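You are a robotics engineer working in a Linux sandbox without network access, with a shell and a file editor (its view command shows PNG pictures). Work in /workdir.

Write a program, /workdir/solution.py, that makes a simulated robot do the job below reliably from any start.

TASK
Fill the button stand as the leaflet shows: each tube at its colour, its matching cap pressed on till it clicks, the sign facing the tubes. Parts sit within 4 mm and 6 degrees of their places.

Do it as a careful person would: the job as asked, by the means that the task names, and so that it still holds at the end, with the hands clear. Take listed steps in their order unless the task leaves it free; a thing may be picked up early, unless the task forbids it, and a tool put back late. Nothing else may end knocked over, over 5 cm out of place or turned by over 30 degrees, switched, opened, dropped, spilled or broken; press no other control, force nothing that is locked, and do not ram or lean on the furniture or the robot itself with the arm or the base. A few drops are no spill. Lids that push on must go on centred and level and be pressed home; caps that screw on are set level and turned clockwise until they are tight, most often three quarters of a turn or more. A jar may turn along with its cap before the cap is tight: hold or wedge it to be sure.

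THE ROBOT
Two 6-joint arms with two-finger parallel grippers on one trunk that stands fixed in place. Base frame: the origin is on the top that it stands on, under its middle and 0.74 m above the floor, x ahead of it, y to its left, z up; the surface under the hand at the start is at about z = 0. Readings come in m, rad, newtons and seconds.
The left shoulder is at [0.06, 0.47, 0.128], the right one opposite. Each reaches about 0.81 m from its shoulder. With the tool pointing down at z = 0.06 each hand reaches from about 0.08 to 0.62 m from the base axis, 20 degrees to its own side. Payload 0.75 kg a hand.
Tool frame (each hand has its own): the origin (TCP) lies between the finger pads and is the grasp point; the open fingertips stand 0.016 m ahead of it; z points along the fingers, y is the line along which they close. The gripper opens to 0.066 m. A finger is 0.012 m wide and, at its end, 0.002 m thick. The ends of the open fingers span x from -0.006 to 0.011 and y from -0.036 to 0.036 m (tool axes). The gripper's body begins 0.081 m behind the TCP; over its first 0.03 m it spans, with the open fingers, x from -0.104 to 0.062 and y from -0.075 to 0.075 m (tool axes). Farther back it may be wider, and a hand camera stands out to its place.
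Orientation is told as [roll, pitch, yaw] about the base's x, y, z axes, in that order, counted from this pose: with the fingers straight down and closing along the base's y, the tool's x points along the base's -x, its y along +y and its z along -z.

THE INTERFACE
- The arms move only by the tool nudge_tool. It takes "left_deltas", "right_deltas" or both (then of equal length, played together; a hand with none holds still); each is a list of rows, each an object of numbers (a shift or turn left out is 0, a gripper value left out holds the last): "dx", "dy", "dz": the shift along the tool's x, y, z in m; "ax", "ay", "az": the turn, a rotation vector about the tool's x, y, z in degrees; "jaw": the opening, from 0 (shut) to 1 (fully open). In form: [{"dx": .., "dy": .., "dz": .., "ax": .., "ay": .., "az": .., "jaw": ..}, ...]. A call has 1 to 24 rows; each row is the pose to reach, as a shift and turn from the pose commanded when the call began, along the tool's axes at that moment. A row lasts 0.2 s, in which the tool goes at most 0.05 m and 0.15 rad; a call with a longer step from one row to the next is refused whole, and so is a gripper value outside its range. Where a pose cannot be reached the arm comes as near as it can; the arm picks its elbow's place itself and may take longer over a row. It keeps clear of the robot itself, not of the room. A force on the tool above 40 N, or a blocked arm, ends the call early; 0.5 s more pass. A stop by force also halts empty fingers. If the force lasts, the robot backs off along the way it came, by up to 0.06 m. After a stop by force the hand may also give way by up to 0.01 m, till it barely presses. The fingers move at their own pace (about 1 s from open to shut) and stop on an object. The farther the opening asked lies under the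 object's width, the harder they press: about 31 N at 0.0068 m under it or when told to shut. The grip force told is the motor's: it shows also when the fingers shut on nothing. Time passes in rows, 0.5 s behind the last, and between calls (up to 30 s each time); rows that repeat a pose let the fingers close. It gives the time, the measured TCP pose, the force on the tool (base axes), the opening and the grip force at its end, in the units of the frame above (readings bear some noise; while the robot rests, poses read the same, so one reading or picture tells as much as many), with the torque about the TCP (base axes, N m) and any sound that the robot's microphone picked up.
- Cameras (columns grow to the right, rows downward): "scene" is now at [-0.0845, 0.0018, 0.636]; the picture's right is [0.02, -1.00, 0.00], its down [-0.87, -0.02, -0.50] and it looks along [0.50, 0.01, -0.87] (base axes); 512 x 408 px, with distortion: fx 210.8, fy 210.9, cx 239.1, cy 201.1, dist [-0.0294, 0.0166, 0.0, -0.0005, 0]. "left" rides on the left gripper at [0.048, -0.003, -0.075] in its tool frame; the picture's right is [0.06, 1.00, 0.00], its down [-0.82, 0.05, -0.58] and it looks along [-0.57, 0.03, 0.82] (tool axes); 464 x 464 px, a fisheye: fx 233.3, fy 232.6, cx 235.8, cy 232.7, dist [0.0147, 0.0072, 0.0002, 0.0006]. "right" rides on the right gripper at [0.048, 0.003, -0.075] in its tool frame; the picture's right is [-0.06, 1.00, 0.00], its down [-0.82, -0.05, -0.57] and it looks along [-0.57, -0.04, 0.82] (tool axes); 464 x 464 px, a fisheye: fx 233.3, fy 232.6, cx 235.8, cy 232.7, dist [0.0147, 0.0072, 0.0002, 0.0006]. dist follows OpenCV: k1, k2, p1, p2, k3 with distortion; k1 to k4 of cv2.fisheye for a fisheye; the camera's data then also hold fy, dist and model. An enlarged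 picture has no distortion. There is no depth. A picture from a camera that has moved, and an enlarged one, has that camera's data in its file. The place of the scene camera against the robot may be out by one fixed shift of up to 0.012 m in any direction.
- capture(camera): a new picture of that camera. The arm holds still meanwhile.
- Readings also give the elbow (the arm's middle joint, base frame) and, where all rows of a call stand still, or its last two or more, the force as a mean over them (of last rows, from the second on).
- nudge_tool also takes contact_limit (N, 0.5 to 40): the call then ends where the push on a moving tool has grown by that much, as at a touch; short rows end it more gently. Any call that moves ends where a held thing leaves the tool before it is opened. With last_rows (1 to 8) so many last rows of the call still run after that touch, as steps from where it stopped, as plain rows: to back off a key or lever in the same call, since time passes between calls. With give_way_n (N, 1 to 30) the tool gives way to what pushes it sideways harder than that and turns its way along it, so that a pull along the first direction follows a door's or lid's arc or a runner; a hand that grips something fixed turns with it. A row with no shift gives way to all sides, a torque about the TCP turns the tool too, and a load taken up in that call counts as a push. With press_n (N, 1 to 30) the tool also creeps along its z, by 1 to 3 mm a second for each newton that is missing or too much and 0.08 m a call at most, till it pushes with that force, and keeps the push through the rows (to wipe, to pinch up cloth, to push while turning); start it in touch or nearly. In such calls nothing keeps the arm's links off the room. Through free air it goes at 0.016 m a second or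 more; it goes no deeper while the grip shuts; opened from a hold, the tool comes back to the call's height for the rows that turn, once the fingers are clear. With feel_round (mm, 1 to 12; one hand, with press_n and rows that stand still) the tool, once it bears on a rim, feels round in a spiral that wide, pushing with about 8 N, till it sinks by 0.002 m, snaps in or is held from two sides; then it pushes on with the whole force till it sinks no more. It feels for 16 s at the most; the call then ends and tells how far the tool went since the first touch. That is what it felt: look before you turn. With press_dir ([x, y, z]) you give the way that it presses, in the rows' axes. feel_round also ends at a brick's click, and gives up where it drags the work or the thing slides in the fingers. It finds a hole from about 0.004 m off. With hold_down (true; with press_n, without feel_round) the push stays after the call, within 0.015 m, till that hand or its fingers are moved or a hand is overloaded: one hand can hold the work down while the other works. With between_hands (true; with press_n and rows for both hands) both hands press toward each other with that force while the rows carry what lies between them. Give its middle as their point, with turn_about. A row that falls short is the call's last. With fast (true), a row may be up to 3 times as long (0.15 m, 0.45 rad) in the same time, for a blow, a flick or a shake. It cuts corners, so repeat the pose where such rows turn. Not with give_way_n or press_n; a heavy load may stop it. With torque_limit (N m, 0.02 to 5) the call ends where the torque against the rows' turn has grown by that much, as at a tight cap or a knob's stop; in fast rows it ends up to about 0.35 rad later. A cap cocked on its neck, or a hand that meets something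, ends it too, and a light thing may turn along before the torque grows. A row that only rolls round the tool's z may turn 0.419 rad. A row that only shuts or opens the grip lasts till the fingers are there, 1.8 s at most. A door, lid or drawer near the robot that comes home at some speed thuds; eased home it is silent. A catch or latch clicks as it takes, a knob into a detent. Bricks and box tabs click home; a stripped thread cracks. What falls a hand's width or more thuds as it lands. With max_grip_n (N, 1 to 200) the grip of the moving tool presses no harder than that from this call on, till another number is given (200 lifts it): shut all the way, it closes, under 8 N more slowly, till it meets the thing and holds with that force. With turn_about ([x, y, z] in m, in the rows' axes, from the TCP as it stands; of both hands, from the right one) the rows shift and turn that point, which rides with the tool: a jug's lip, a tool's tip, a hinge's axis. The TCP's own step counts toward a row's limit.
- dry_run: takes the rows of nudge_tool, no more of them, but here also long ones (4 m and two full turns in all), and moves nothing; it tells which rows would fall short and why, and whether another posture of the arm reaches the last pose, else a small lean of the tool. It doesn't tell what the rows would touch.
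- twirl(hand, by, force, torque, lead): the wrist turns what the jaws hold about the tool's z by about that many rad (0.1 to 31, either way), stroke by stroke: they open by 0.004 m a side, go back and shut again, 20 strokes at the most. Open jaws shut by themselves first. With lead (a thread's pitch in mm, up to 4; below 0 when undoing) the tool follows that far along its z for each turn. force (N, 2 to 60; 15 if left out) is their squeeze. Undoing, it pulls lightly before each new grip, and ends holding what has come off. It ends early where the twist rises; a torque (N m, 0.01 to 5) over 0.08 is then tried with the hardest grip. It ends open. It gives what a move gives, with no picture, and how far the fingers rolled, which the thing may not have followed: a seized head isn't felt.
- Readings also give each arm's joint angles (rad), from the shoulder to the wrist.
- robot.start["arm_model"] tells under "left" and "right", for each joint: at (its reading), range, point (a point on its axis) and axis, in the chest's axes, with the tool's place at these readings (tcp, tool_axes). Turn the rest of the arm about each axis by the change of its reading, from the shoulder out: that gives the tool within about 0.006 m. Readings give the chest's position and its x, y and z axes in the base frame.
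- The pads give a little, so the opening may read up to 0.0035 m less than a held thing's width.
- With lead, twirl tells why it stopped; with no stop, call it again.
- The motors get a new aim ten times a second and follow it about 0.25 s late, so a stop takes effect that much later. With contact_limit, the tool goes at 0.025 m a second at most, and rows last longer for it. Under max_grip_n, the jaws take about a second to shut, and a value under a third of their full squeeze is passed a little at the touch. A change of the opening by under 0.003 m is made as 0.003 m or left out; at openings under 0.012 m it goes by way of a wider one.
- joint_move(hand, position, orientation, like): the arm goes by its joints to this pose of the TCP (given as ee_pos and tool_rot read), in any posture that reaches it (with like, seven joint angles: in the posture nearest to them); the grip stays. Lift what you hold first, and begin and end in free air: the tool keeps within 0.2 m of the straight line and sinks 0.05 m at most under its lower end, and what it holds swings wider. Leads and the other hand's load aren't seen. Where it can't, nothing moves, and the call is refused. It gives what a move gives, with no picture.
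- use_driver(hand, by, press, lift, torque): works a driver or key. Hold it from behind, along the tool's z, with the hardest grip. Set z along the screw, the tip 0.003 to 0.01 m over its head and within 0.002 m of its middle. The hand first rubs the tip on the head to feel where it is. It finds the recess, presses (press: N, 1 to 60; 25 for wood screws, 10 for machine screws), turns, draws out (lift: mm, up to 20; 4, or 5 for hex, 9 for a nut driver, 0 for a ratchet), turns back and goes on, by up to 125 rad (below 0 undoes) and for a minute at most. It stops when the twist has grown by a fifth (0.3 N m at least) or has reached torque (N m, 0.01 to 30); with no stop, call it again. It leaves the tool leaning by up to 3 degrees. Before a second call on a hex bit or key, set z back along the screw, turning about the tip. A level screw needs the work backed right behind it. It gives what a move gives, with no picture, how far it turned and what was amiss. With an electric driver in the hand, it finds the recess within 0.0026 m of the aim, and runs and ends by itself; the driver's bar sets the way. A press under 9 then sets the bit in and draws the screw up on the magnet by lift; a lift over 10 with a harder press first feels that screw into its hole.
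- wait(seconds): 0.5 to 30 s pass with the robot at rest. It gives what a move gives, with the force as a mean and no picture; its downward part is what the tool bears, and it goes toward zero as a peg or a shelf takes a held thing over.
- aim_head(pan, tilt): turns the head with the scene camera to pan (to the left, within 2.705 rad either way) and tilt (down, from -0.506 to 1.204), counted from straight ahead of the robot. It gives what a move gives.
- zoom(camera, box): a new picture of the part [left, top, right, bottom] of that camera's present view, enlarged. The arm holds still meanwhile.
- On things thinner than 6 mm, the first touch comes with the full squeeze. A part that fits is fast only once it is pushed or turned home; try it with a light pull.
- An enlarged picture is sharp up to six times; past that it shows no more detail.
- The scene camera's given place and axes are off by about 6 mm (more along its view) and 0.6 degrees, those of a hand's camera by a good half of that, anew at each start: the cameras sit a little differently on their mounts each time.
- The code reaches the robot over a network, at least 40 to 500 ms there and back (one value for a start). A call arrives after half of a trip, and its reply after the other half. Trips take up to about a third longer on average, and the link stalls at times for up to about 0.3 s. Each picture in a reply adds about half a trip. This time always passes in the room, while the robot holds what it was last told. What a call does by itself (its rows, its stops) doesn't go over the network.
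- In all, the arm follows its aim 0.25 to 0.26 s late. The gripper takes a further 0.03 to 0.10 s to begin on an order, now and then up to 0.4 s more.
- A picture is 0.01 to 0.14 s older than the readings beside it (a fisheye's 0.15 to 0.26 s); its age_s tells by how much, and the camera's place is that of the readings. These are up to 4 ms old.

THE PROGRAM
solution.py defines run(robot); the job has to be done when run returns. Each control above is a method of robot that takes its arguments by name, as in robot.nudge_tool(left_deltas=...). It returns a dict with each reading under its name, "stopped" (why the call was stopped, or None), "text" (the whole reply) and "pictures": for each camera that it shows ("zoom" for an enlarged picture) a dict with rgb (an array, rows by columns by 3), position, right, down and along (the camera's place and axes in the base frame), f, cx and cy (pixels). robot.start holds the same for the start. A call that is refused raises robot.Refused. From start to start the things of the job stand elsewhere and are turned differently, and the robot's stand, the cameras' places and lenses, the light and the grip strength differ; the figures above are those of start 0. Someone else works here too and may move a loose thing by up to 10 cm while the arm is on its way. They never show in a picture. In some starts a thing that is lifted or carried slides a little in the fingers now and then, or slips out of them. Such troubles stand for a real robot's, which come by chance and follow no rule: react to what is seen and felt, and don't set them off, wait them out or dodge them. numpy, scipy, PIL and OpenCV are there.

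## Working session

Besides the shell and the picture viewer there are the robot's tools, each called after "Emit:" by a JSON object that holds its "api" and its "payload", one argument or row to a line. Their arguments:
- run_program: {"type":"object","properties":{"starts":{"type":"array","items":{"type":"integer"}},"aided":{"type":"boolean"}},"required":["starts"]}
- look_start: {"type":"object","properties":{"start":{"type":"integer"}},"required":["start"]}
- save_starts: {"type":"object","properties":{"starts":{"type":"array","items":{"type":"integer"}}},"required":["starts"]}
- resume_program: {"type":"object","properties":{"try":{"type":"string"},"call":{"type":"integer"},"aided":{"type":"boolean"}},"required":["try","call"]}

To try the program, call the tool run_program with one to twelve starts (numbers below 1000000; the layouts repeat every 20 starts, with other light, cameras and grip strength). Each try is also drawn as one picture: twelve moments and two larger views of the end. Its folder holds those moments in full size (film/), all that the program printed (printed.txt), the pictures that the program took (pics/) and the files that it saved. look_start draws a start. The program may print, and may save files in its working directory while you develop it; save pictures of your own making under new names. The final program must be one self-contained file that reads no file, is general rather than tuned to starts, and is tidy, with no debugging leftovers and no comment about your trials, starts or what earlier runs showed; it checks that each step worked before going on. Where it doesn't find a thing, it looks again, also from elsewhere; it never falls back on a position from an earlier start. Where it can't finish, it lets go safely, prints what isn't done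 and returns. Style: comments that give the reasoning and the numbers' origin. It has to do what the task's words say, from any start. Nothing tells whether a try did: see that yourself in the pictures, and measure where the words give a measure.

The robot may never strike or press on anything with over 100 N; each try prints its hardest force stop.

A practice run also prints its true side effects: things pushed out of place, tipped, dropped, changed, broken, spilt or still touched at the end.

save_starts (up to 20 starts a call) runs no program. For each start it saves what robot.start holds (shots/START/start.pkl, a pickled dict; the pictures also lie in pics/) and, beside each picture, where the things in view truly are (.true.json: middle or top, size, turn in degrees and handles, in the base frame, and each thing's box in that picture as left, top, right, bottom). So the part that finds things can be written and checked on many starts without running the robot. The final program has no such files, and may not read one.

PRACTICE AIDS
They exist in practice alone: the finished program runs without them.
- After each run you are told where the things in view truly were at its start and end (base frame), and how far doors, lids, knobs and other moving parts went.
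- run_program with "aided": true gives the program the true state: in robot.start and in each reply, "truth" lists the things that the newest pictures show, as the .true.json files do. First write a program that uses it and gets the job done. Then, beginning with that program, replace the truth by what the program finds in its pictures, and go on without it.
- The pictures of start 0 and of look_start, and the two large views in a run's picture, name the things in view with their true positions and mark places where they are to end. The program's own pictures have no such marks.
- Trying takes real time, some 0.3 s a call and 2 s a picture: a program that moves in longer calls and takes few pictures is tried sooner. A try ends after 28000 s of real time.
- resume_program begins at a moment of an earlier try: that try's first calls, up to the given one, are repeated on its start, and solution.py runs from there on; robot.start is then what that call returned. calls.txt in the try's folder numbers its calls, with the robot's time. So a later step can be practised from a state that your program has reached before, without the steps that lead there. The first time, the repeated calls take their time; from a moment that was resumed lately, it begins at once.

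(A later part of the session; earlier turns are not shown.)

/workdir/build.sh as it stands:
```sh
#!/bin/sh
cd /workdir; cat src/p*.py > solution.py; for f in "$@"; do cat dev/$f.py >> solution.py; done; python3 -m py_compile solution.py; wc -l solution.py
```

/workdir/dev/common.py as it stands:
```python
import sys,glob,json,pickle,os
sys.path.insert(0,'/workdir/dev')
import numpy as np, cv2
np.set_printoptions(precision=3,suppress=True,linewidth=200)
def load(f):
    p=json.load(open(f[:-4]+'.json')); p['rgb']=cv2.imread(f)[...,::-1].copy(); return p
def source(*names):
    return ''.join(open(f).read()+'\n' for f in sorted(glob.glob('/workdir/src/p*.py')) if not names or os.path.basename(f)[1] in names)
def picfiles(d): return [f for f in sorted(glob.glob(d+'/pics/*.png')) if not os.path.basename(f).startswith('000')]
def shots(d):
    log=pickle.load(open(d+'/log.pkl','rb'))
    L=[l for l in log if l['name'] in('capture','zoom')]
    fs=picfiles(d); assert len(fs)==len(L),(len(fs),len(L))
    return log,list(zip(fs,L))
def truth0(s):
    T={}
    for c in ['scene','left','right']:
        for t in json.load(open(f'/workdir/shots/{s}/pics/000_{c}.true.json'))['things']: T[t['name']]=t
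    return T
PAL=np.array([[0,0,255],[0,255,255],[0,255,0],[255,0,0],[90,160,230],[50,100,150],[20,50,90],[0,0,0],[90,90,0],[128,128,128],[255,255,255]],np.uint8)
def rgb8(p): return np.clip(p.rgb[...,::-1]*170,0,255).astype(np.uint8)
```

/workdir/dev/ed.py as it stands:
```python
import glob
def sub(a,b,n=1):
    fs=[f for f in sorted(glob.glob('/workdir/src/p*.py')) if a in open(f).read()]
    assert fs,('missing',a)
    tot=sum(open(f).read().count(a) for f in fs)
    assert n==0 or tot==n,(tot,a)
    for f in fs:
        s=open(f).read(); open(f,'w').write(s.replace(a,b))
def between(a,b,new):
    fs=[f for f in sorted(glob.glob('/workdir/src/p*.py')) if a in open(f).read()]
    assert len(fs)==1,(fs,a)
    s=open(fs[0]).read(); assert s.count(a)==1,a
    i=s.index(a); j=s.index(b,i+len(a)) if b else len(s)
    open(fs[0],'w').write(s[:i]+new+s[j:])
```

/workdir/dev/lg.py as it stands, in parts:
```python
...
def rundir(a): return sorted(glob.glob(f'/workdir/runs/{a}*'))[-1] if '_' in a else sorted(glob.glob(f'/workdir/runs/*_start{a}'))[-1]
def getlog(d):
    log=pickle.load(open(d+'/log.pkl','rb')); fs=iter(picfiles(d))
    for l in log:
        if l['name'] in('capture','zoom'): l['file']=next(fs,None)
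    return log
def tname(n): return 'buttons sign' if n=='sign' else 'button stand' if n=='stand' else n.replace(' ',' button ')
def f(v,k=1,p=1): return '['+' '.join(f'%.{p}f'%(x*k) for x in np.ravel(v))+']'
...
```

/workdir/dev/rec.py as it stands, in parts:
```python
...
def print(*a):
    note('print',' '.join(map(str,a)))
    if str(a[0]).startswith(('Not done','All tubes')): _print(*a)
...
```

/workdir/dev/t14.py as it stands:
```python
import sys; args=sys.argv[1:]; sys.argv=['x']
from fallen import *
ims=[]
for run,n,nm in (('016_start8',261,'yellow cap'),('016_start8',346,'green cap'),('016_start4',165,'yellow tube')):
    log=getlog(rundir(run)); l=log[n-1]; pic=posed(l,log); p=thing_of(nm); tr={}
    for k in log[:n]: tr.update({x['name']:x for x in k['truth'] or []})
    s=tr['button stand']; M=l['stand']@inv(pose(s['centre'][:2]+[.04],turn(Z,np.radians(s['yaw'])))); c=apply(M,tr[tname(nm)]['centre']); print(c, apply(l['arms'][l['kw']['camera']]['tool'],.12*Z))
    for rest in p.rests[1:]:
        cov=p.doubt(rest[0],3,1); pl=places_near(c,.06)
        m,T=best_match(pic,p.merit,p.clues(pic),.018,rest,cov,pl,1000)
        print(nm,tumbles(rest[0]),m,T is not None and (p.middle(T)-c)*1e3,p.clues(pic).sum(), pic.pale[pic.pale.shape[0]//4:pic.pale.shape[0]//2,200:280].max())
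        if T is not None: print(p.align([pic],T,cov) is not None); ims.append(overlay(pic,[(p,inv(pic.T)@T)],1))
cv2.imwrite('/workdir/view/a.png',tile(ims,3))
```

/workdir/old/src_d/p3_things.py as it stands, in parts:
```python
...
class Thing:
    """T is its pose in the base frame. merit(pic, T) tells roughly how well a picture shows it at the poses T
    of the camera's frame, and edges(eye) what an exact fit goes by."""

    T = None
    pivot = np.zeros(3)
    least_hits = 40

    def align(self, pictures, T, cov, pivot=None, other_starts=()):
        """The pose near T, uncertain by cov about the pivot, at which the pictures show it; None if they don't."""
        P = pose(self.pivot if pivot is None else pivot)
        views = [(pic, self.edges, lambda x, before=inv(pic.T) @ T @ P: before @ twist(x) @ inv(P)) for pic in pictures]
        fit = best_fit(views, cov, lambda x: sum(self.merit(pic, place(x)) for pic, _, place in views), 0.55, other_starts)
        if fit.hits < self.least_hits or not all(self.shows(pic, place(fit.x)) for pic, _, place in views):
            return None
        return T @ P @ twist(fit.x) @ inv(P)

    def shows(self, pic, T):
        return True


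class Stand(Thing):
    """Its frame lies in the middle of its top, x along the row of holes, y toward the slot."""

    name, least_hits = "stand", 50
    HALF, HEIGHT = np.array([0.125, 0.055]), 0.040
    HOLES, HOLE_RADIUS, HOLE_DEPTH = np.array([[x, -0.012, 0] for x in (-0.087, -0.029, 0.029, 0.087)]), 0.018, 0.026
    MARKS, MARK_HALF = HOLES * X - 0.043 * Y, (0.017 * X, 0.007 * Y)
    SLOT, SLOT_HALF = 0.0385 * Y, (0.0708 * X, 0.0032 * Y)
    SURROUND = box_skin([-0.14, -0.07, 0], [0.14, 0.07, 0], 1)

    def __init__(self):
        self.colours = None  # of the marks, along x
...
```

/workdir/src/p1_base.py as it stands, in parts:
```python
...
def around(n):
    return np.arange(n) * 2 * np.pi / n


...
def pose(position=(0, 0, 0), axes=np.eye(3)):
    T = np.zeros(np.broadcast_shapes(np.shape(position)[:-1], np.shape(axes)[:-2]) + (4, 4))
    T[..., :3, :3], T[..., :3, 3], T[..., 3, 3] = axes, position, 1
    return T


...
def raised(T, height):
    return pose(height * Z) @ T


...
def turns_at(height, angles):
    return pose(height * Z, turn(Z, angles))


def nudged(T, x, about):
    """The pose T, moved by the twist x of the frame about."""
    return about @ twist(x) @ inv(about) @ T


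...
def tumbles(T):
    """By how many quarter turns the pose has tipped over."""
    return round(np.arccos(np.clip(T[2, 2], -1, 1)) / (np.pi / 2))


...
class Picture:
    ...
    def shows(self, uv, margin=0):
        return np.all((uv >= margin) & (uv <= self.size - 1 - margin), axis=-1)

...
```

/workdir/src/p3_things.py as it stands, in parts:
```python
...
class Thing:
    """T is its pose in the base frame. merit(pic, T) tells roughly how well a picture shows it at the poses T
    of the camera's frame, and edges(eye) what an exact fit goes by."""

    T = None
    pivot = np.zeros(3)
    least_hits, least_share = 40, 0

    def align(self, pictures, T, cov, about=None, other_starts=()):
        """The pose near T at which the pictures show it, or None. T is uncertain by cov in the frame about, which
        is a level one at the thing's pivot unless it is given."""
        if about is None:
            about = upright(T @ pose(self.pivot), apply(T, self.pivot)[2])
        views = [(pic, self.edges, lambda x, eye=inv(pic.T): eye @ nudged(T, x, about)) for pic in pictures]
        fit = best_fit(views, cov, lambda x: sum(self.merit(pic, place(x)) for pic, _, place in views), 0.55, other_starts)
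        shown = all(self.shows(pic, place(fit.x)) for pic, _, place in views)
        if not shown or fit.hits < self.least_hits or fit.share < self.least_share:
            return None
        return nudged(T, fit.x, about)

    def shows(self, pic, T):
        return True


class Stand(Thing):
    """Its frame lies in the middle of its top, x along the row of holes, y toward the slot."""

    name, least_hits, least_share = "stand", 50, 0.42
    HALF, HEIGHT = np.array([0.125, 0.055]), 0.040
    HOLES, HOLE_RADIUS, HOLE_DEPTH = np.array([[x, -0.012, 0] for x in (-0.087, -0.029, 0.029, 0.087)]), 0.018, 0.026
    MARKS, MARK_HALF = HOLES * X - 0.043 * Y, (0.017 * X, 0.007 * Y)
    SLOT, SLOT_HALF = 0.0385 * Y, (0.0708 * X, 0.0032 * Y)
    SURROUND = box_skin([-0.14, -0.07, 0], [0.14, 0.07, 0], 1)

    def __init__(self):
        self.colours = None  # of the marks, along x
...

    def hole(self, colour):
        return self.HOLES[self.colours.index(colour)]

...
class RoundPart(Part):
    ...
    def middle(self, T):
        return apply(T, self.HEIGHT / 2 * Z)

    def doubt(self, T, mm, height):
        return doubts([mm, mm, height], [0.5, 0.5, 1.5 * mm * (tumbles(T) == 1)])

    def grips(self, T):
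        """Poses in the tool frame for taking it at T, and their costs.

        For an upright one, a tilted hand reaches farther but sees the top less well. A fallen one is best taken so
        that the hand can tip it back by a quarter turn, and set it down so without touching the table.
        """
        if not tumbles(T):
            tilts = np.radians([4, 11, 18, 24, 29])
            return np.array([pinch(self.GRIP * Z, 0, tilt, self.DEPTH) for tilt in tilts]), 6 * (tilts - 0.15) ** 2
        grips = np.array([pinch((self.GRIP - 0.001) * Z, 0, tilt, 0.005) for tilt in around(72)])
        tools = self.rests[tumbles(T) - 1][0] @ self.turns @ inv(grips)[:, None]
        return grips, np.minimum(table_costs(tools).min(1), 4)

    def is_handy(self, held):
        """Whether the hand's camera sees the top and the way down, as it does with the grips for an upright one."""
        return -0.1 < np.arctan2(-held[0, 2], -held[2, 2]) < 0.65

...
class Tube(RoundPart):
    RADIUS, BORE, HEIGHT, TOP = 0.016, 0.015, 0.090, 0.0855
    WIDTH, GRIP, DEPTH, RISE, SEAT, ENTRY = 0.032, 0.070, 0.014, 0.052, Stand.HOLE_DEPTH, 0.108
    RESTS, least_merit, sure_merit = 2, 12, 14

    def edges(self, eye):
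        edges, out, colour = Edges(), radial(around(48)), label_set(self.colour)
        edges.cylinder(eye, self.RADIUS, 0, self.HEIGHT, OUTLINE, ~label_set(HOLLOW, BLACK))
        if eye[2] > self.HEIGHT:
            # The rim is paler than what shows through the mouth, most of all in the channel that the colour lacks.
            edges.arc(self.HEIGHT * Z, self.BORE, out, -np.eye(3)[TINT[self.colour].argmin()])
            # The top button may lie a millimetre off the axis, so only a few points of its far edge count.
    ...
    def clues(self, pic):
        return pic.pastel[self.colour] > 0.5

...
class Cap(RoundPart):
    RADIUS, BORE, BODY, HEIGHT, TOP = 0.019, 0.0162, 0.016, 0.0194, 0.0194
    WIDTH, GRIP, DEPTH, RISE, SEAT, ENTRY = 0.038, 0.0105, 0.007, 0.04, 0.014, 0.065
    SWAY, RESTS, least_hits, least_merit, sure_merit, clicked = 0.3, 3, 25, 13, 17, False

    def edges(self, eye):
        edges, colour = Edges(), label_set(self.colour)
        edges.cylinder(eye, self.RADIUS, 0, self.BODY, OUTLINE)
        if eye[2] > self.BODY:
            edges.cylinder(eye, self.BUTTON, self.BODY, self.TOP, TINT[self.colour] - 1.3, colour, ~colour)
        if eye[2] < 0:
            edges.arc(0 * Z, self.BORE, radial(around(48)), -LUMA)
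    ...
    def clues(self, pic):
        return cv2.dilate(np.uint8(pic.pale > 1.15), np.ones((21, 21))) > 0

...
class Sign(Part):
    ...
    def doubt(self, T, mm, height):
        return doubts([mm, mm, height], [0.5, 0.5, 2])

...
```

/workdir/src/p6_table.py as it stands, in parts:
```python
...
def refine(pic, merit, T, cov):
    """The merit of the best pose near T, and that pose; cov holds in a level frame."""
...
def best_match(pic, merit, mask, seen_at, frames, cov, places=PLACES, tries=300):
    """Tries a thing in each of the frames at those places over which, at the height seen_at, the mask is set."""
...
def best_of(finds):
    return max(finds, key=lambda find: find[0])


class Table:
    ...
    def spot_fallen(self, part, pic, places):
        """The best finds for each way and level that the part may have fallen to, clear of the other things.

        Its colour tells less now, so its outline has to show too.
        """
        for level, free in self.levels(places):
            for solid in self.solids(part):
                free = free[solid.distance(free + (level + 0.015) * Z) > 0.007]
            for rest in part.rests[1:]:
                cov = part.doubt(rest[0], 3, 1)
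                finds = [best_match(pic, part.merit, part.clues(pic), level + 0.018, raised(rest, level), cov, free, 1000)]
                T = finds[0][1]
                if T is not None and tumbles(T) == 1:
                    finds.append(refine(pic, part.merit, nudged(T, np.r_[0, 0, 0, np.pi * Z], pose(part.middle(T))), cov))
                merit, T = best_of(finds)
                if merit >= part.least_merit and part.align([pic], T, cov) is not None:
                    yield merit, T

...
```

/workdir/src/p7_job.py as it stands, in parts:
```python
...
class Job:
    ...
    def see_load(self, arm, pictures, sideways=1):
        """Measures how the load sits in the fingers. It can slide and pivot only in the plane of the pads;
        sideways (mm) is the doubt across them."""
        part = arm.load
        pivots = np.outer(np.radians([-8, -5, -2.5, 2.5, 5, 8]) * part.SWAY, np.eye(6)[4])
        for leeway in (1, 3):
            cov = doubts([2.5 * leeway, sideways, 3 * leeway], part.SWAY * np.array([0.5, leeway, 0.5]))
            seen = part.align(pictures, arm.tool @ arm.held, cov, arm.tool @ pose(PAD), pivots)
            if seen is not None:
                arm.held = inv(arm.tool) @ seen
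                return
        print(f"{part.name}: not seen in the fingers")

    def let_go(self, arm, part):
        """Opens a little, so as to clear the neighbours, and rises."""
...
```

```bash
cd /workdir/dev; python3 - <<'E'
from ed import *
sub('''        return cv2.dilate(np.uint8(pic.pale > 1.15), np.ones((21, 21))) > 0''','''        """Where a fallen one may be: within its radius of something white."""
        return cv2.distanceTransform(np.uint8(pic.pale < 1.15), cv2.DIST_L2, 3) < self.RADIUS * pic.f[0] / pic.T[2, 3]''')
E
python3 t14.py
```

```text
[ 0.214 -0.085  0.01 ] [ 0.215 -0.085 -0.014]
yellow cap 1 10.768367767333984 [ 12.56  -23.585   8.93 ] 50150 1.4668328
True
yellow cap 2 20.0 [ 2.928 -0.192 -0.386] 50150 1.4668328
True
[ 0.256 -0.255  0.01 ] [ 0.264 -0.26  -0.006]
green cap 1 11.454377174377441 [-18.604   2.366   8.738] 36452 1.4685596
True
green cap 2 20.0 [ 1.889  0.653 -0.451] 36452 1.4685596
True
[0.305 0.312 0.016] [0.32  0.317 0.004]
yellow tube 1 19.452319657256222 [19.126  0.644  0.273] 4307 1.0610793
False
```

View /workdir/view/a.png

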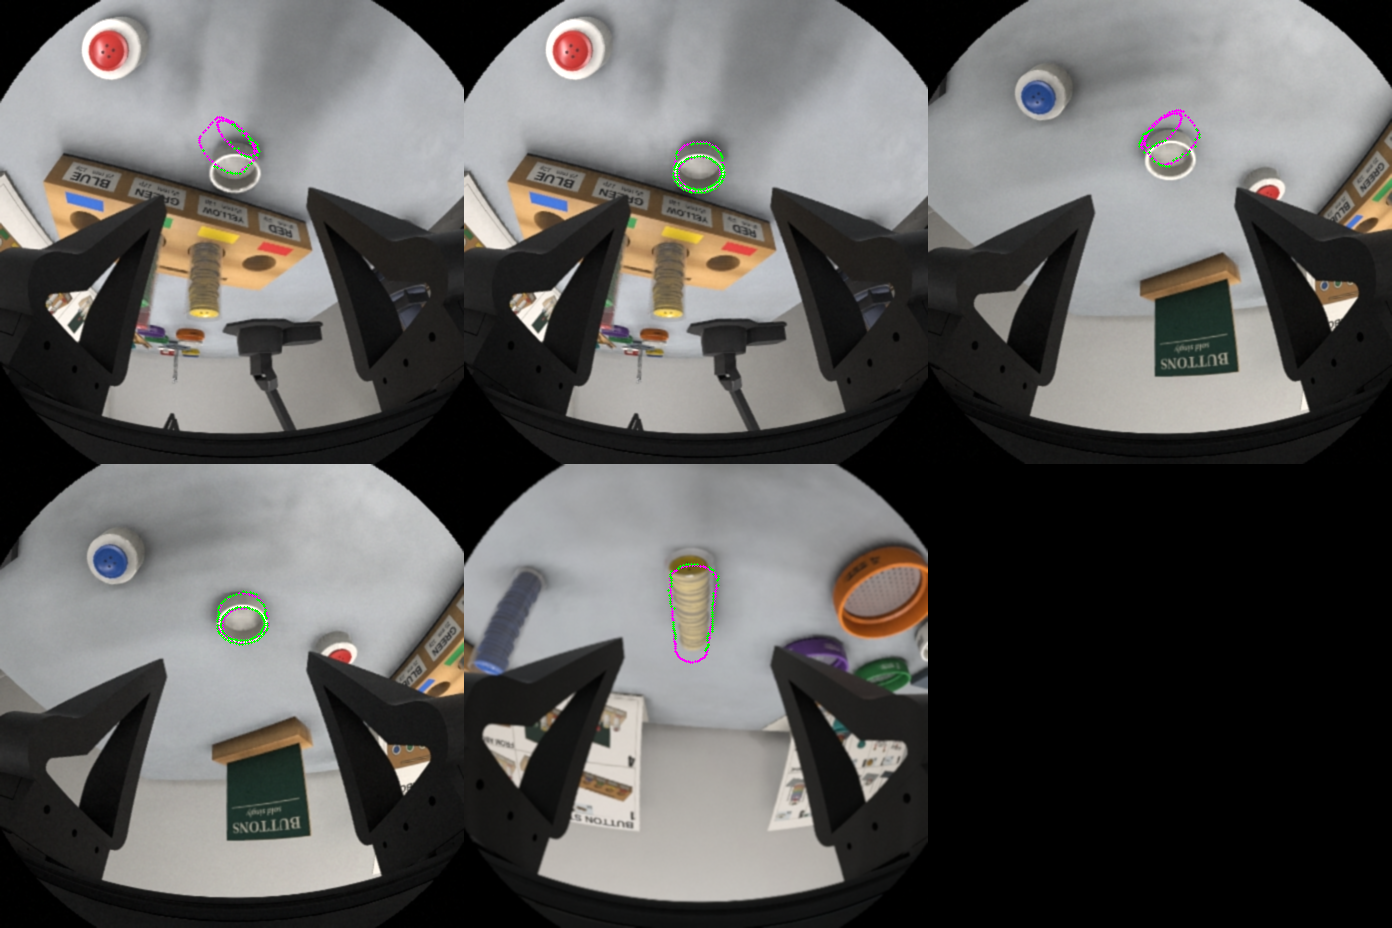

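```bash
cd /workdir/dev; python3 - <<'E'
from ed import *
between("                cov = part.doubt(rest[0], 3, 1)\n","                if merit >= part.least_merit and",'''                cov = part.doubt(rest[0], 3, 1)
                merit, T = best_match(pic, part.merit, part.clues(pic), level + 0.018, raised(rest, level), cov, free, 1000)
                if T is not None and tumbles(T) == 1:
                    ways = nudged(T, turns_at(0, around(2)), pose(part.middle(T)))
                    merit, T = best_of(refine(pic, part.merit, way, part.doubt(T, mm, 1)) for way in ways for mm in (3, 10))
''')
sub("ways = nudged(T, turns_at(0, around(2)), pose(part.middle(T)))","ways = nudged(T, np.outer(around(2), np.eye(6)[5]), pose(part.middle(T)))")
sub('''        if not shown or fit.hits < self.least_hits or fit.share < self.least_share:
            return None''','''        if not shown or fit.hits < self.least_hits or fit.share < self.least_share(T):
            return None''')
sub("    least_hits, least_share = 40, 0\n","    least_hits = 40\n")
sub('''    def shows(self, pic, T):
        return True
''','''    def shows(self, pic, T):
        return True

    def least_share(self, T):
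        """The share of its edges that has to be found, for the fit to count."""
        return 0
''')
sub('''name, least_hits, least_share = "stand", 50, 0.42''','''name, least_hits = "stand", 50''')
sub('''    def hole(self, colour):''','''    def least_share(self, T):
        return 0.42

    def hole(self, colour):''')
sub('''    def is_handy(self, held):''','''    def least_share(self, T):
        return self.FALLEN_SHARE if tumbles(T) else 0

    def is_handy(self, held):''')
sub("RESTS, least_merit, sure_merit = 2, 12, 14","RESTS, FALLEN_SHARE, least_merit, sure_merit = 2, 0.4, 12, 14")
sub("SWAY, RESTS, least_hits, least_merit, sure_merit, clicked = 0.3, 3, 25, 13, 17, False","SWAY, RESTS, FALLEN_SHARE, least_hits, least_merit, sure_merit, clicked = 0.3, 3, 0.55, 25, 13, 17, False")
sub("0, tilt, 0.005) for tilt in around(72)])","0, tilt, 0.7 * self.DEPTH) for tilt in around(72)])")
sub('''                return
        print(f"{part.name}: not seen in the fingers")
''','''                return
''')
E
python3 t13.py 016_start8 016_start4 | grep -v "\[rp1 \] 0s"; cd ..; ./build.sh topple rec
```

```text
t8 54 survey [ye1 1:5mm m19 55/0.51] 2s
t8 96 survey [ye1 1:6mm m19 56/0.52] [ge1 1:5mm m19 79/0.73] [yp2 1:16mm m13 60/0.57, 2:2mm m20 93/0.88] 4s
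t8 122 inspect [ye1 1:5mm m20 78/0.48] 1s
t8 147 survey [ge1 1:5mm m19 79/0.73] [yp2 2:2mm m20 94/0.89] [gp2 2:177mm m20 94/0.89] 4s
t8 182 inspect [ge1 1:2mm m18 99/0.61] 0s
t8 255 survey [yp2 2:2mm m20 91/0.86] [gp2 2:177mm m20 91/0.86] 4s
t8 261 inspect [yp2 2:3mm m20 91/0.86] [gp2 out 2:175mm m20 91/0.86] 1s
t8 269 inspect [yp2 2:1mm m20 102/0.96] [gp2 out 2:174mm m20 102/0.96] 1s
t8 296 inspect [yp1 1:3mm m19 87/0.82] [gp2 out 1:175mm m15 68/0.64] 1s
t8 346 inspect [gp2 2:2mm m20 97/0.92] 0s
t8 349 vantage 0s
t8 351 inspect 0s
t8 357 survey [gp2 2:2mm m20 97/0.92] 2s
t8 363 inspect [gp2 2:4mm m20 97/0.92] 0s
t8 384 survey [gp1 1:2mm m15 84/0.79] 2s
t8 390 inspect [gp1 1:3mm m15 91/0.86] 0s
t8 411 survey 0s
t4 54 survey [re1 1:8mm m16 76/0.70] 2s
t4 96 survey [re1 1:8mm m16 58/0.54] [ye1 1:5mm m22 95/0.58] [rp1 ] 5s
t4 110 inspect [re1 1:5mm m20 92/0.56] 0s
t4 159 survey [ye1 1:4mm m23 90/0.55] [rp1 ] 4s
t4 165 inspect [ye1 1:9mm m21 97/0.60] 0s
t4 225 survey [rp1 ] 2s
t4 255 survey [rp1 ] 2s
t4 294 survey [rp1 ] 2s
t4 300 inspect [rp1 ] 1s
t4 313 inspect [rp1 ] 1s
t4 318 survey [rp1 ] 2s
t4 324 inspect [rp1 ] 1s
t4 337 inspect [rp1 ] 1s
t4 345 survey [rp1 ] 2s
1839 solution.py
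```

Emit:
{"api": "run_program", "payload": {
  "starts": [12,1,7,15],
  "aided": true
}}

```text
start 12: the program ran to its end; ended at 1325 s after 622 calls; force stops 0; side effects: none; picture: runs/017_start12/film.png
truly, at the start (base frame, m): button stand middle [0.417, -0.079, 0.02], turned -80.0 degrees; red button tube middle [0.25, 0.268, 0.045], turned -164.0 degrees; yellow button tube middle [0.315, 0.251, 0.045], turned 75.0 degrees; green button tube middle [0.237, 0.051, 0.045], turned 110.0 degrees; blue button tube middle [0.22, 0.185, 0.045], turned 124.0 degrees; buttons sign middle [0.443, -0.347, 0.085], turned -88.0 degrees; red button cap middle [0.349, -0.293, 0.01], turned -135.0 degrees; yellow button cap middle [0.213, -0.208, 0.01], turned 41.0 degrees; green button cap middle [0.314, -0.37, 0.01], turned 32.0 degrees; blue button cap middle [0.167, -0.356, 0.01], turned -75.0 degrees; sign holder middle [0.443, -0.347, 0.015], turned -88.0 degrees; leaflet middle [0.655, -0.023, 0.133], turned -87.0 degrees
truly, at the end (base frame, m): button stand middle [0.417, -0.079, 0.02], turned -80.0 degrees; red button tube middle [0.25, 0.268, 0.045], turned -164.0 degrees; yellow button tube middle [0.4, -0.052, 0.059], turned 161.0 degrees; green button tube middle [0.237, 0.051, 0.045], turned 110.0 degrees; blue button tube middle [0.42, -0.166, 0.059], turned -84.0 degrees; buttons sign middle [0.443, -0.347, 0.085], turned -88.0 degrees; red button cap middle [0.349, -0.293, 0.01], turned -135.0 degrees; yellow button cap middle [0.075, -0.169, 0.01], turned 71.0 degrees; green button cap middle [0.314, -0.37, 0.01], turned 32.0 degrees; blue button cap middle [0.42, -0.166, 0.1], turned 113.0 degrees; sign holder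 middle [0.443, -0.347, 0.015], turned -88.0 degrees; orange sieve middle [0.26, 0.458, 0.012], turned -65.0 degrees; leaflet middle [0.655, -0.023, 0.133], turned -87.0 degrees; purple sieve middle [0.385, 0.458, 0.012], turned 35.0 degrees; catch pan middle [0.26, 0.588, 0.012], turned -90.0 degrees; green sieve middle [0.385, 0.588, 0.012], turned -15.0 degrees

start 1: the program ran to its end; ended at 505 s after 278 calls; force stops 0; side effects: none; picture: runs/017_start1/film.png
truly, at the start (base frame, m): button stand middle [0.278, 0.047, 0.02], turned 171.0 degrees; red button tube middle [0.405, 0.305, 0.045], turned -159.0 degrees; yellow button tube middle [0.324, 0.302, 0.045], turned -139.0 degrees; green button tube middle [0.19, 0.182, 0.045], turned -180.0 degrees; blue button tube middle [0.361, 0.232, 0.045], turned -19.0 degrees; buttons sign middle [0.346, -0.249, 0.085], turned -93.0 degrees; red button cap middle [0.28, -0.124, 0.01], turned -35.0 degrees; yellow button cap middle [0.096, -0.189, 0.01], turned -132.0 degrees; green button cap middle [0.232, -0.207, 0.01], turned 127.0 degrees; blue button cap middle [0.234, -0.318, 0.01], turned 19.0 degrees; leaflet middle [0.563, 0.043, 0.133], turned -94.0 degrees; sign holder middle [0.346, -0.249, 0.015], turned -93.0 degrees
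truly, at the end (base frame, m): button stand middle [0.278, 0.047, 0.02], turned 171.0 degrees; red button tube middle [0.366, 0.045, 0.059], turned 110.0 degrees; yellow button tube middle [0.324, 0.302, 0.045], turned -139.0 degrees; green button tube middle [0.251, 0.063, 0.059], turned -124.0 degrees; blue button tube middle [0.361, 0.232, 0.045], turned -19.0 degrees; buttons sign middle [0.346, -0.249, 0.085], turned -93.0 degrees; red button cap middle [0.366, 0.045, 0.1], turned -11.0 degrees; yellow button cap middle [0.096, -0.189, 0.01], turned -132.0 degrees; green button cap middle [0.252, 0.063, 0.1], turned 163.0 degrees; blue button cap middle [0.234, -0.318, 0.01], turned 19.0 degrees; leaflet middle [0.563, 0.043, 0.133], turned -94.0 degrees; purple sieve middle [0.335, 0.608, 0.012], turned 35.0 degrees; orange sieve middle [0.21, 0.608, 0.012], turned -65.0 degrees; sign holder middle [0.346, -0.249, 0.015], turned -93.0 degrees; green sieve middle [0.335, 0.738, 0.012], turned -15.0 degrees; catch pan middle [0.21, 0.738, 0.012], turned -90.0 degrees

start 7: the program ran to its end; ended at 1506 s after 696 calls; force stops 0; side effects: none; picture: runs/017_start7/film.png
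truly, at the start (base frame, m): button stand middle [0.318, -0.006, 0.02], turned 10.0 degrees; red button tube middle [0.282, 0.3, 0.045], turned -11.0 degrees; yellow button tube middle [0.416, 0.229, 0.045], turned 76.0 degrees; green button tube middle [0.073, 0.081, 0.045], turned -174.0 degrees; blue button tube middle [0.259, 0.138, 0.045], turned -102.0 degrees; buttons sign middle [0.425, -0.269, 0.085], turned -108.0 degrees; red button cap middle [0.304, -0.125, 0.01], turned 4.0 degrees; yellow button cap middle [0.07, -0.141, 0.01], turned 158.0 degrees; green button cap middle [0.208, -0.325, 0.01], turned -57.0 degrees; blue button cap middle [0.157, -0.184, 0.01], turned -99.0 degrees; sign holder middle [0.425, -0.269, 0.015], turned -108.0 degrees; leaflet middle [0.598, 0.153, 0.133], turned -88.0 degrees
truly, at the end (base frame, m): button stand middle [0.318, -0.006, 0.02], turned 10.0 degrees; red button tube middle [0.234, -0.033, 0.059], turned 81.0 degrees; yellow button tube middle [0.416, 0.229, 0.045], turned 76.0 degrees; green button tube middle [0.073, 0.081, 0.045], turned -174.0 degrees; blue button tube middle [0.405, -0.003, 0.059], turned -170.0 degrees; buttons sign middle [0.425, -0.269, 0.085], turned -108.0 degrees; red button cap middle [0.305, -0.272, 0.019], turned -2.0 degrees; yellow button cap middle [0.07, -0.141, 0.01], turned 158.0 degrees; green button cap middle [0.208, -0.325, 0.01], turned -57.0 degrees; blue button cap middle [0.405, -0.003, 0.1], turned -12.0 degrees; leaflet middle [0.598, 0.153, 0.133], turned -88.0 degrees; sign holder middle [0.425, -0.269, 0.015], turned -108.0 degrees

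start 15: the program ran to its end; ended at 764 s after 402 calls; force stops 0; side effects: none; picture: runs/017_start15/film.png
truly, at the start (base frame, m): button stand middle [0.217, 0.08, 0.02], turned -4.0 degrees; red button tube middle [0.175, 0.351, 0.045], turned -177.0 degrees; yellow button tube middle [0.332, 0.395, 0.045], turned -79.0 degrees; green button tube middle [0.292, 0.192, 0.045], turned 8.0 degrees; blue button tube middle [0.355, 0.232, 0.045], turned 149.0 degrees; buttons sign middle [0.377, -0.11, 0.085], turned -88.0 degrees; red button cap middle [0.255, -0.134, 0.01], turned 91.0 degrees; yellow button cap middle [0.195, -0.065, 0.01], turned 177.0 degrees; green button cap middle [0.351, -0.261, 0.01], turned -24.0 degrees; blue button cap middle [0.167, -0.164, 0.01], turned 69.0 degrees; sign holder middle [0.377, -0.11, 0.015], turned -88.0 degrees; leaflet middle [0.533, 0.222, 0.133], turned -78.0 degrees; purple sieve middle [0.335, 0.608, 0.012], turned 35.0 degrees; orange sieve middle [0.21, 0.608, 0.012], turned -65.0 degrees
truly, at the end (base frame, m): button stand middle [0.217, 0.08, 0.02], turned -4.0 degrees; red button tube middle [0.175, 0.351, 0.045], turned -177.0 degrees; yellow button tube middle [0.332, 0.395, 0.045], turned -79.0 degrees; green button tube middle [0.245, 0.067, 0.059], turned -139.0 degrees; blue button tube middle [0.302, 0.061, 0.059], turned 53.0 degrees; buttons sign middle [0.377, -0.11, 0.085], turned -88.0 degrees; red button cap middle [0.255, -0.134, 0.01], turned 91.0 degrees; yellow button cap middle [0.195, -0.065, 0.01], turned 177.0 degrees; green button cap middle [0.245, 0.067, 0.1], turned 114.0 degrees; blue button cap middle [0.302, 0.061, 0.1], turned -144.0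 degrees; sign holder middle [0.377, -0.11, 0.015], turned -88.0 degrees; leaflet middle [0.533, 0.222, 0.133], turned -78.0 degrees
```

```bash
cd /workdir/dev; python3 sm.py 017 | cut -c1-200; cat > tk.py <<'E'
# track: tk.py RUN 'thing' : prints each change of a thing's true pose with the step
import sys; args=sys.argv[1:]; sys.argv=['x']
from lg import *
log=getlog(rundir(args[0])); last=None
for l in log:
    for t in l['truth'] or []:
        if t['name']==tname(args[1]):
            k=(tuple(np.round(np.array(t['centre'])/.006)),round(t['tilt']/10))
            w=l['where'].split('>')
            if k!=last and (l['name']!='nudge_tool' or 'let_go' in w or w[-1]=='jaws'): print(l['n'],l['where'][-28:],f(t['centre'],1e3,0),t['tilt'],t['yaw']); last=k
E
python3 tk.py 017_start12 'yellow cap'; echo; python3 tk.py 017_start7 'red cap'
```

```text
017_start1 278 snaps 2  tube[0.3 248.6 0.5 185.8] t0 cap[0.4 293.3 0.9 390.2] t0 sign[-113.5 243.5 -9.0] t0 
     80:red cap it isn't where it was
     100!thud@jaws
     102:TOPPLED
     153:red tube DONE
     222:green tube DONE
     251:red cap DONE
     278:green cap DONE
017_start7 696 snaps 1  tube[0.4 232.4 198.1 0.8] t0 cap[262.0 216.2 306.7 0.9] t90 sign[59.7 -315.8 -9.0] t0 
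     91!thud@jaws
     115:TOPPLED
     173:red tube: it met the hole's rim
     194:red tube: it met the hole's rim
     213:red tube DONE
     275:blue tube DONE
     323:red cap: it isn't where it was
     337:red cap: it isn't where it was
     359:red cap: it isn't where it was
     373:red cap: it isn't where it was
     411:red cap: no camera shows it
     447:red cap: no camera shows it
     483:red cap: no camera shows it
     495:red cap: it isn't where it was
     532:red cap: no camera shows it
     532:red cap FAILED
     572:blue cap: it isn't where it was
     588:blue cap: it isn't where it was
     623:blue cap: no camera shows it
     696:blue cap DONE
017_start12 622 snaps 1  tube[298.7 0.5 160.6 0.8] t0 cap[170.5 352.1 246.3 0.9] t0 sign[268.4 -59.1 -9.0] t0 
     87!thud@jaws
     109:TOPPLED
     118:yellow tube: it isn't where it was
     177:yellow tube DONE
     245:blue tube DONE
     281:yellow cap: it isn't where it was
     300:yellow cap: it isn't where it was
     320:yellow cap: it isn't where it was
     341:yellow cap: it isn't where it was
     352:yellow cap: it isn't where it was
     364:yellow cap: it isn't where it was
     377:yellow cap: it isn't where it was
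     397:yellow cap: it isn't where it was
     407:yellow cap: it isn't where it was
     407:yellow cap FAILED
     436:blue cap: no camera shows it
     465:blue cap: no camera shows it
     494:blue cap: no camera shows it
     523:blue cap: no camera shows it
     553!thud@eliver>set_down>travel
     553:blue cap: the blue cap left the fingers
     565:blue cap: it isn't where it was
     622:blue cap DONE
017_start15 402 snaps 2  tube[281.0 334.6 1.0 1.4] t0 cap[219.4 162.3 1.0 1.4] t0 sign[172.9 -216.6 -9.0] t0 
     95!thud@jaws
     118:TOPPLED
     172:green tube DONE
     229:blue tube DONE
     267:green cap: it isn't where it was
     309:green cap: the green cap left the fingers
     338:green cap DONE
     402:blue cap DONE
1  [213 -208 10] 0 41.0
87 jaws [248 -71 10] 180 -69.0
549 grasp>jaws [249 -71 10] 180 -70.0
555 survey>survey [75 -169 10] 0 71.0

1  [304 -125 10] 0 4.0
85 grasp>jaws [303 -125 10] 0 4.0
91 jaws [396 -147 11] 176 161.0
549 grasp>jaws [397 -148 10] 180 162.0
554 deliver>set_down [305 -264 72] 87 -6.0
558 deliver>set_down>let_go>jaws [305 -272 19] 90 -2.0
```

```bash
cd /workdir/dev; python3 lg.py 017_start12 272-282,292-300,343-352 'yellow cap' | grep -v "survey" | cut -c1-230; python3 lg.py 017_start7 276-323,374-385 'red cap' 'blue cap'| grep -v "survey\|settle" | cut -c1-250
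```

```text
278 locate>inspect>travel nudg r n24 p[245.1 -207.0 104.9] F[-0.8 -1.3 0.3] o65.9 <yelcap [248 -72 10] t180>
279 locate>inspect capt r | yellow cap [0.7 1.2 0.7][-0.0 0.3 2.4] 67/0.63 <yelcap [248 -72 10] t180>
280 approach>travel nudg r n15 p[180.8 -168.7 67.9] F[-0.1 0.9 1.3] o60.0 <yelcap [248 -72 10] t180>
281 grasp capt r | yellow cap [3.9 -0.2 -0.6][0.0 -0.0 1.3] 37/0.35 | yellow cap [2.6 0.1 3.1][-0.0 -0.1 1.3] 33/0.31 || yellow cap: it isn't where it was <yelcap [248 -72 10] t180>
292 locate>seek>vantage capt l <yelcap [248 -72 10] t180>
293 locate>seek>park>travel nudg l n11 p[276.2 437.7 261.4] F[0.1 -1.3 -1.1] o65.6 <yelcap [248 -72 10] t180>
294 locate>seek>vantage>travel nudg r n11 p[282.5 -242.8 206.4] F[1.3 -0.3 1.6] o65.9 <yelcap [248 -72 10] t180>
295 locate>seek>vantage capt r | yellow cap [1.5 1.1 -0.2][0.0 -0.1 2.7] 88/0.83 <yelcap [248 -72 10] t180>
296 locate>seek>inspect>travel nudg r n18 p[229.9 -207.2 97.2] F[-2.4 -2.0 -0.3] o65.9 <yelcap [248 -72 10] t180>
297 locate>seek>inspect capt r | yellow cap [1.5 2.2 -1.0][0.0 -0.1 6.4] 70/0.66 <yelcap [248 -72 10] t180>
298 approach>travel nudg r n24 p[292.2 -105.5 85.0] F[0.3 -3.2 0.4] o60.0 <yelcap [248 -72 10] t180>
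299 approach>travel nudg r n7 p[190.3 -173.0 71.3] F[0.2 0.4 1.1] o60.0 <yelcap [248 -72 10] t180>
300 grasp capt r | yellow cap [5.3 2.2 -1.0][0.0 -0.1 6.5] 51/0.48 | yellow cap [-0.4 -0.1 -3.5][-0.0 -0.0 -2.9] 32/0.30 || yellow cap: it isn't where it was <yelcap [248 -72 10] t180>
349 locate>inspect>travel nudg r n24 p[238.4 -209.7 102.2] F[-1.6 -1.4 -0.2] o65.9 <yelcap [248 -72 10] t180>
350 locate>inspect capt r | yellow cap [2.6 2.3 -1.2][0.0 -0.2 5.7] 71/0.67 <yelcap [248 -72 10] t180>
351 approach>travel nudg r n15 p[184.6 -167.0 69.2] F[0.1 0.8 0.9] o60.0 <yelcap [248 -72 10] t180>
352 grasp capt r | yellow cap [5.2 2.1 4.3][0.0 -0.1 1.0] 28/0.26 | yellow cap [0.5 0.1 0.6][-0.0 -0.2 -2.4] 28/0.26 || yellow cap: it isn't where it was <yelcap [248 -72 10] t180>
282 locate>inspect>travel nudg r n15 p[233.1 -201.9 104.9] F[0.7 -0.3 0.9] o65.7 <redcap [397 -147 10] t180> <blucap [259 -168 10] t180>
283 locate>inspect capt r | red cap [-0.5 -0.2 0.2][0.2 -0.2 -0.0] 98/0.92 <redcap [397 -147 10] t180> <blucap [259 -168 10] t180>
284 approach>travel nudg r n22 p[242.9 -175.1 53.7] F[-0.8 -2.3 -0.1] o59.5 <redcap [397 -147 10] t180> <blucap [259 -168 10] t180>
285 grasp capt r | red cap [-0.3 3.4 2.8][0.0 -0.0 -0.0] 82/0.85 <redcap [397 -147 10] t180> <blucap [259 -168 10] t180>
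288 grasp capt r | red cap [-0.3 3.4 2.8][0.0 -0.0 -0.0] 87/0.91 <redcap [397 -147 10] t180> <blucap [259 -168 10] t180>
289 grasp>lower nudg r n11 p[242.5 -169.4 20.6] F[-1.2 0.7 1.0] o59.5 contact=6 <redcap [397 -147 10] t180> <blucap [259 -168 10] t180>
290 grasp>jaws nudg r n1 p[242.8 -170.2 19.6] F[-0.6 0.7 3.1] o36.3 <redcap [397 -147 10] t180> <blucap [259 -169 10] t180>
291  nudg r n8 p[241.7 -175.3 50.3] F[-0.1 0.3 -2.1] o36.3 <redcap [397 -147 10] t180> <blucap [257 -173 40] t178>
292  nudg r n2 p[243.3 -170.8 58.5] F[-0.3 0.0 -1.6] o36.3 <redcap [397 -147 10] t180> <blucap [259 -169 48] t179>
293 deliver>set_down>travel nudg r n18 p[199.2 -174.2 77.9] F[1.2 0.2 1.3] o35.9 <redcap [397 -147 10] t180> <blucap [199 -160 71] t89>
294 deliver>set_down capt r | red cap [1.2 0.2 -7.1][-0.0 0.0 0.0] 43/0.45 | red cap [-1.1 0.1 -0.1][-0.0 0.0 -0.0] 76/0.79 | red cap [-2.4 -0.0 -5.8][-0.0 -0.0 -0.0] 34/0.35 | red cap [-1.1 0.1 -0.0][-0.0 0.1 -0.0] 76/0.79 <redcap [397 -147 10] t180
297 deliver>set_down>lower nudg r n10 p[197.3 -179.6 25.7] F[-1.1 0.2 0.7] o35.9 contact=4 STOP stopped in row 10 .. the force on the tool ch <redcap [397 -147 10] t180> <blucap [197 -165 19] t89>
298 deliver>set_down>lower nudg r n5 p[197.2 -180.0 25.6] F[-0.9 -0.4 1.3] o35.9 contact=4 STOP stopped in row 4 (.. the force on the tool ch <redcap [397 -147 10] t180> <blucap [197 -166 19] t89>
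299 deliver>set_down>let_go>jaws nudg r n1 p[197.3 -179.7 25.8] F[-0.1 -0.3 0.3] o48.9 <redcap [397 -147 10] t180> <blucap [195 -170 19] t90>
300 deliver>set_down>let_go nudg r n7 p[195.9 -181.2 59.0] F[-1.5 -0.6 -2.1] o48.9 <redcap [397 -147 10] t180> <blucap [194 -172 19] t90>
301 deliver>set_down>let_go nudg r n1 p[198.2 -180.2 66.2] F[0.7 -0.3 -2.1] o48.9 <redcap [397 -147 10] t180> <blucap [194 -172 19] t90>
309 locate>inspect>travel nudg r n24 p[220.5 -226.4 116.5] F[-1.5 -1.6 -1.5] o65.9 <redcap [397 -147 10] t180> <blucap [194 -172 19] t90>
310 locate>inspect>travel nudg r n2 p[239.3 -211.6 100.1] F[-1.5 -2.0 0.7] o65.9 <redcap [397 -147 10] t180> <blucap [194 -172 19] t90>
311 locate>inspect capt r | red cap [2.1 1.5 -1.1][0.0 -0.1 3.8] 58/0.55 | red cap [2.0 1.5 -1.1][0.0 -0.1 3.9] 56/0.53 <redcap [397 -147 10] t180> <blucap [194 -172 19] t90>
312 locate>seek>park>travel nudg r n24 p[283.5 -434.3 258.8] F[-0.3 0.3 -0.7] o65.9 <redcap [397 -147 10] t180> <blucap [194 -172 19] t90>
313 locate>seek>park>travel nudg r n1 p[280.1 -437.6 261.8] F[1.0 0.7 -1.3] o65.9 <redcap [397 -147 10] t180> <blucap [194 -172 19] t90>
314 locate>seek>vantage>travel nudg l n12 p[280.3 243.3 201.7] F[0.7 0.7 0.7] o66.0 <redcap [397 -147 10] t180> <blucap [194 -172 19] t90>
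315 locate>seek>vantage capt l | red cap [1.7 1.6 0.3][0.0 0.0 0.4] 31/0.29 | red cap [1.4 1.8 0.3][0.0 0.0 0.5] 26/0.25 <redcap [397 -147 10] t180> <blucap [194 -172 19] t90>
316 locate>seek>park>travel nudg l n11 p[279.4 439.3 260.9] F[-0.4 0.8 -1.3] o66.0 <redcap [397 -147 10] t180> <blucap [194 -172 19] t90>
317 locate>seek>vantage>travel nudg r n11 p[280.1 -243.0 204.0] F[0.6 0.5 0.4] o65.9 <redcap [397 -147 10] t180> <blucap [194 -172 19] t90>
318 locate>seek>vantage capt r | red cap [1.3 0.7 -0.3][0.0 -0.2 0.4] 93/0.88 <redcap [397 -147 10] t180> <blucap [194 -172 19] t90>
319 locate>seek>inspect>travel nudg r n18 p[236.4 -207.7 98.2] F[-1.7 -1.1 0.1] o65.9 <redcap [397 -147 10] t180> <blucap [194 -172 19] t90>
320 locate>seek>inspect capt r | red cap [3.0 1.1 -1.4][-0.0 -0.1 1.8] 67/0.63 <redcap [397 -147 10] t180> <blucap [194 -172 19] t90>
321 approach>travel nudg r n24 p[364.1 -128.5 120.1] F[-0.6 -2.7 0.4] o59.9 <redcap [397 -147 10] t180> <blucap [194 -172 19] t90>
322 approach>travel nudg r n13 p[194.2 -180.3 72.3] F[0.8 -1.4 0.6] o59.9 <redcap [397 -147 10] t180> <blucap [194 -172 19] t90>
323 grasp capt r | red cap [8.5 -2.9 -0.1][0.0 -0.0 4.6] 51/0.48 | red cap [2.1 -0.8 -3.0][0.0 -0.1 7.9] 29/0.27 || red cap: it isn't where it was <redcap [397 -147 10] t180> <blucap [194 -172 19] t90>
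381 locate>inspect>travel nudg r n24 p[222.1 -223.9 120.8] F[-2.4 -1.9 -0.2] o65.9 <redcap [397 -147 10] t180> <blucap [194 -172 19] t90>
382 locate>inspect>travel nudg r n2 p[240.2 -209.2 103.2] F[-0.9 -1.6 0.9] o65.9 <redcap [397 -147 10] t180> <blucap [194 -172 19] t90>
383 locate>inspect capt r | red cap [1.7 1.6 -0.2][-0.0 -0.0 3.9] 53/0.50 | red cap [1.6 1.6 -0.0][-0.0 0.0 3.9] 52/0.49 <redcap [397 -147 10] t180> <blucap [194 -172 19] t90>
384 locate>seek>park>travel nudg r n24 p[283.1 -434.6 256.6] F[0.1 0.6 -0.5] o65.9 <redcap [397 -147 10] t180> <blucap [194 -172 19] t90>
385 locate>seek>park>travel nudg r n1 p[279.6 -437.3 259.4] F[-0.5 -0.2 -1.4] o65.9 <redcap [397 -147 10] t180> <blucap [194 -172 19] t90>
```

```bash
cd /workdir/dev; python3 dr.py 017_start12 279,281,300,352 2 120; cp ../view/a.png ../view/b.png; python3 dr.py 017_start7 311,318,320,323 2 120; python3 -c "
import cv2,numpy as np
a,b=cv2.imread('/workdir/view/a.png'),cv2.imread('/workdir/view/b.png'); cv2.imwrite('/workdir/view/a.png',np.vstack([b[:620],a[:620]]))"
```

```text
(no output)
```

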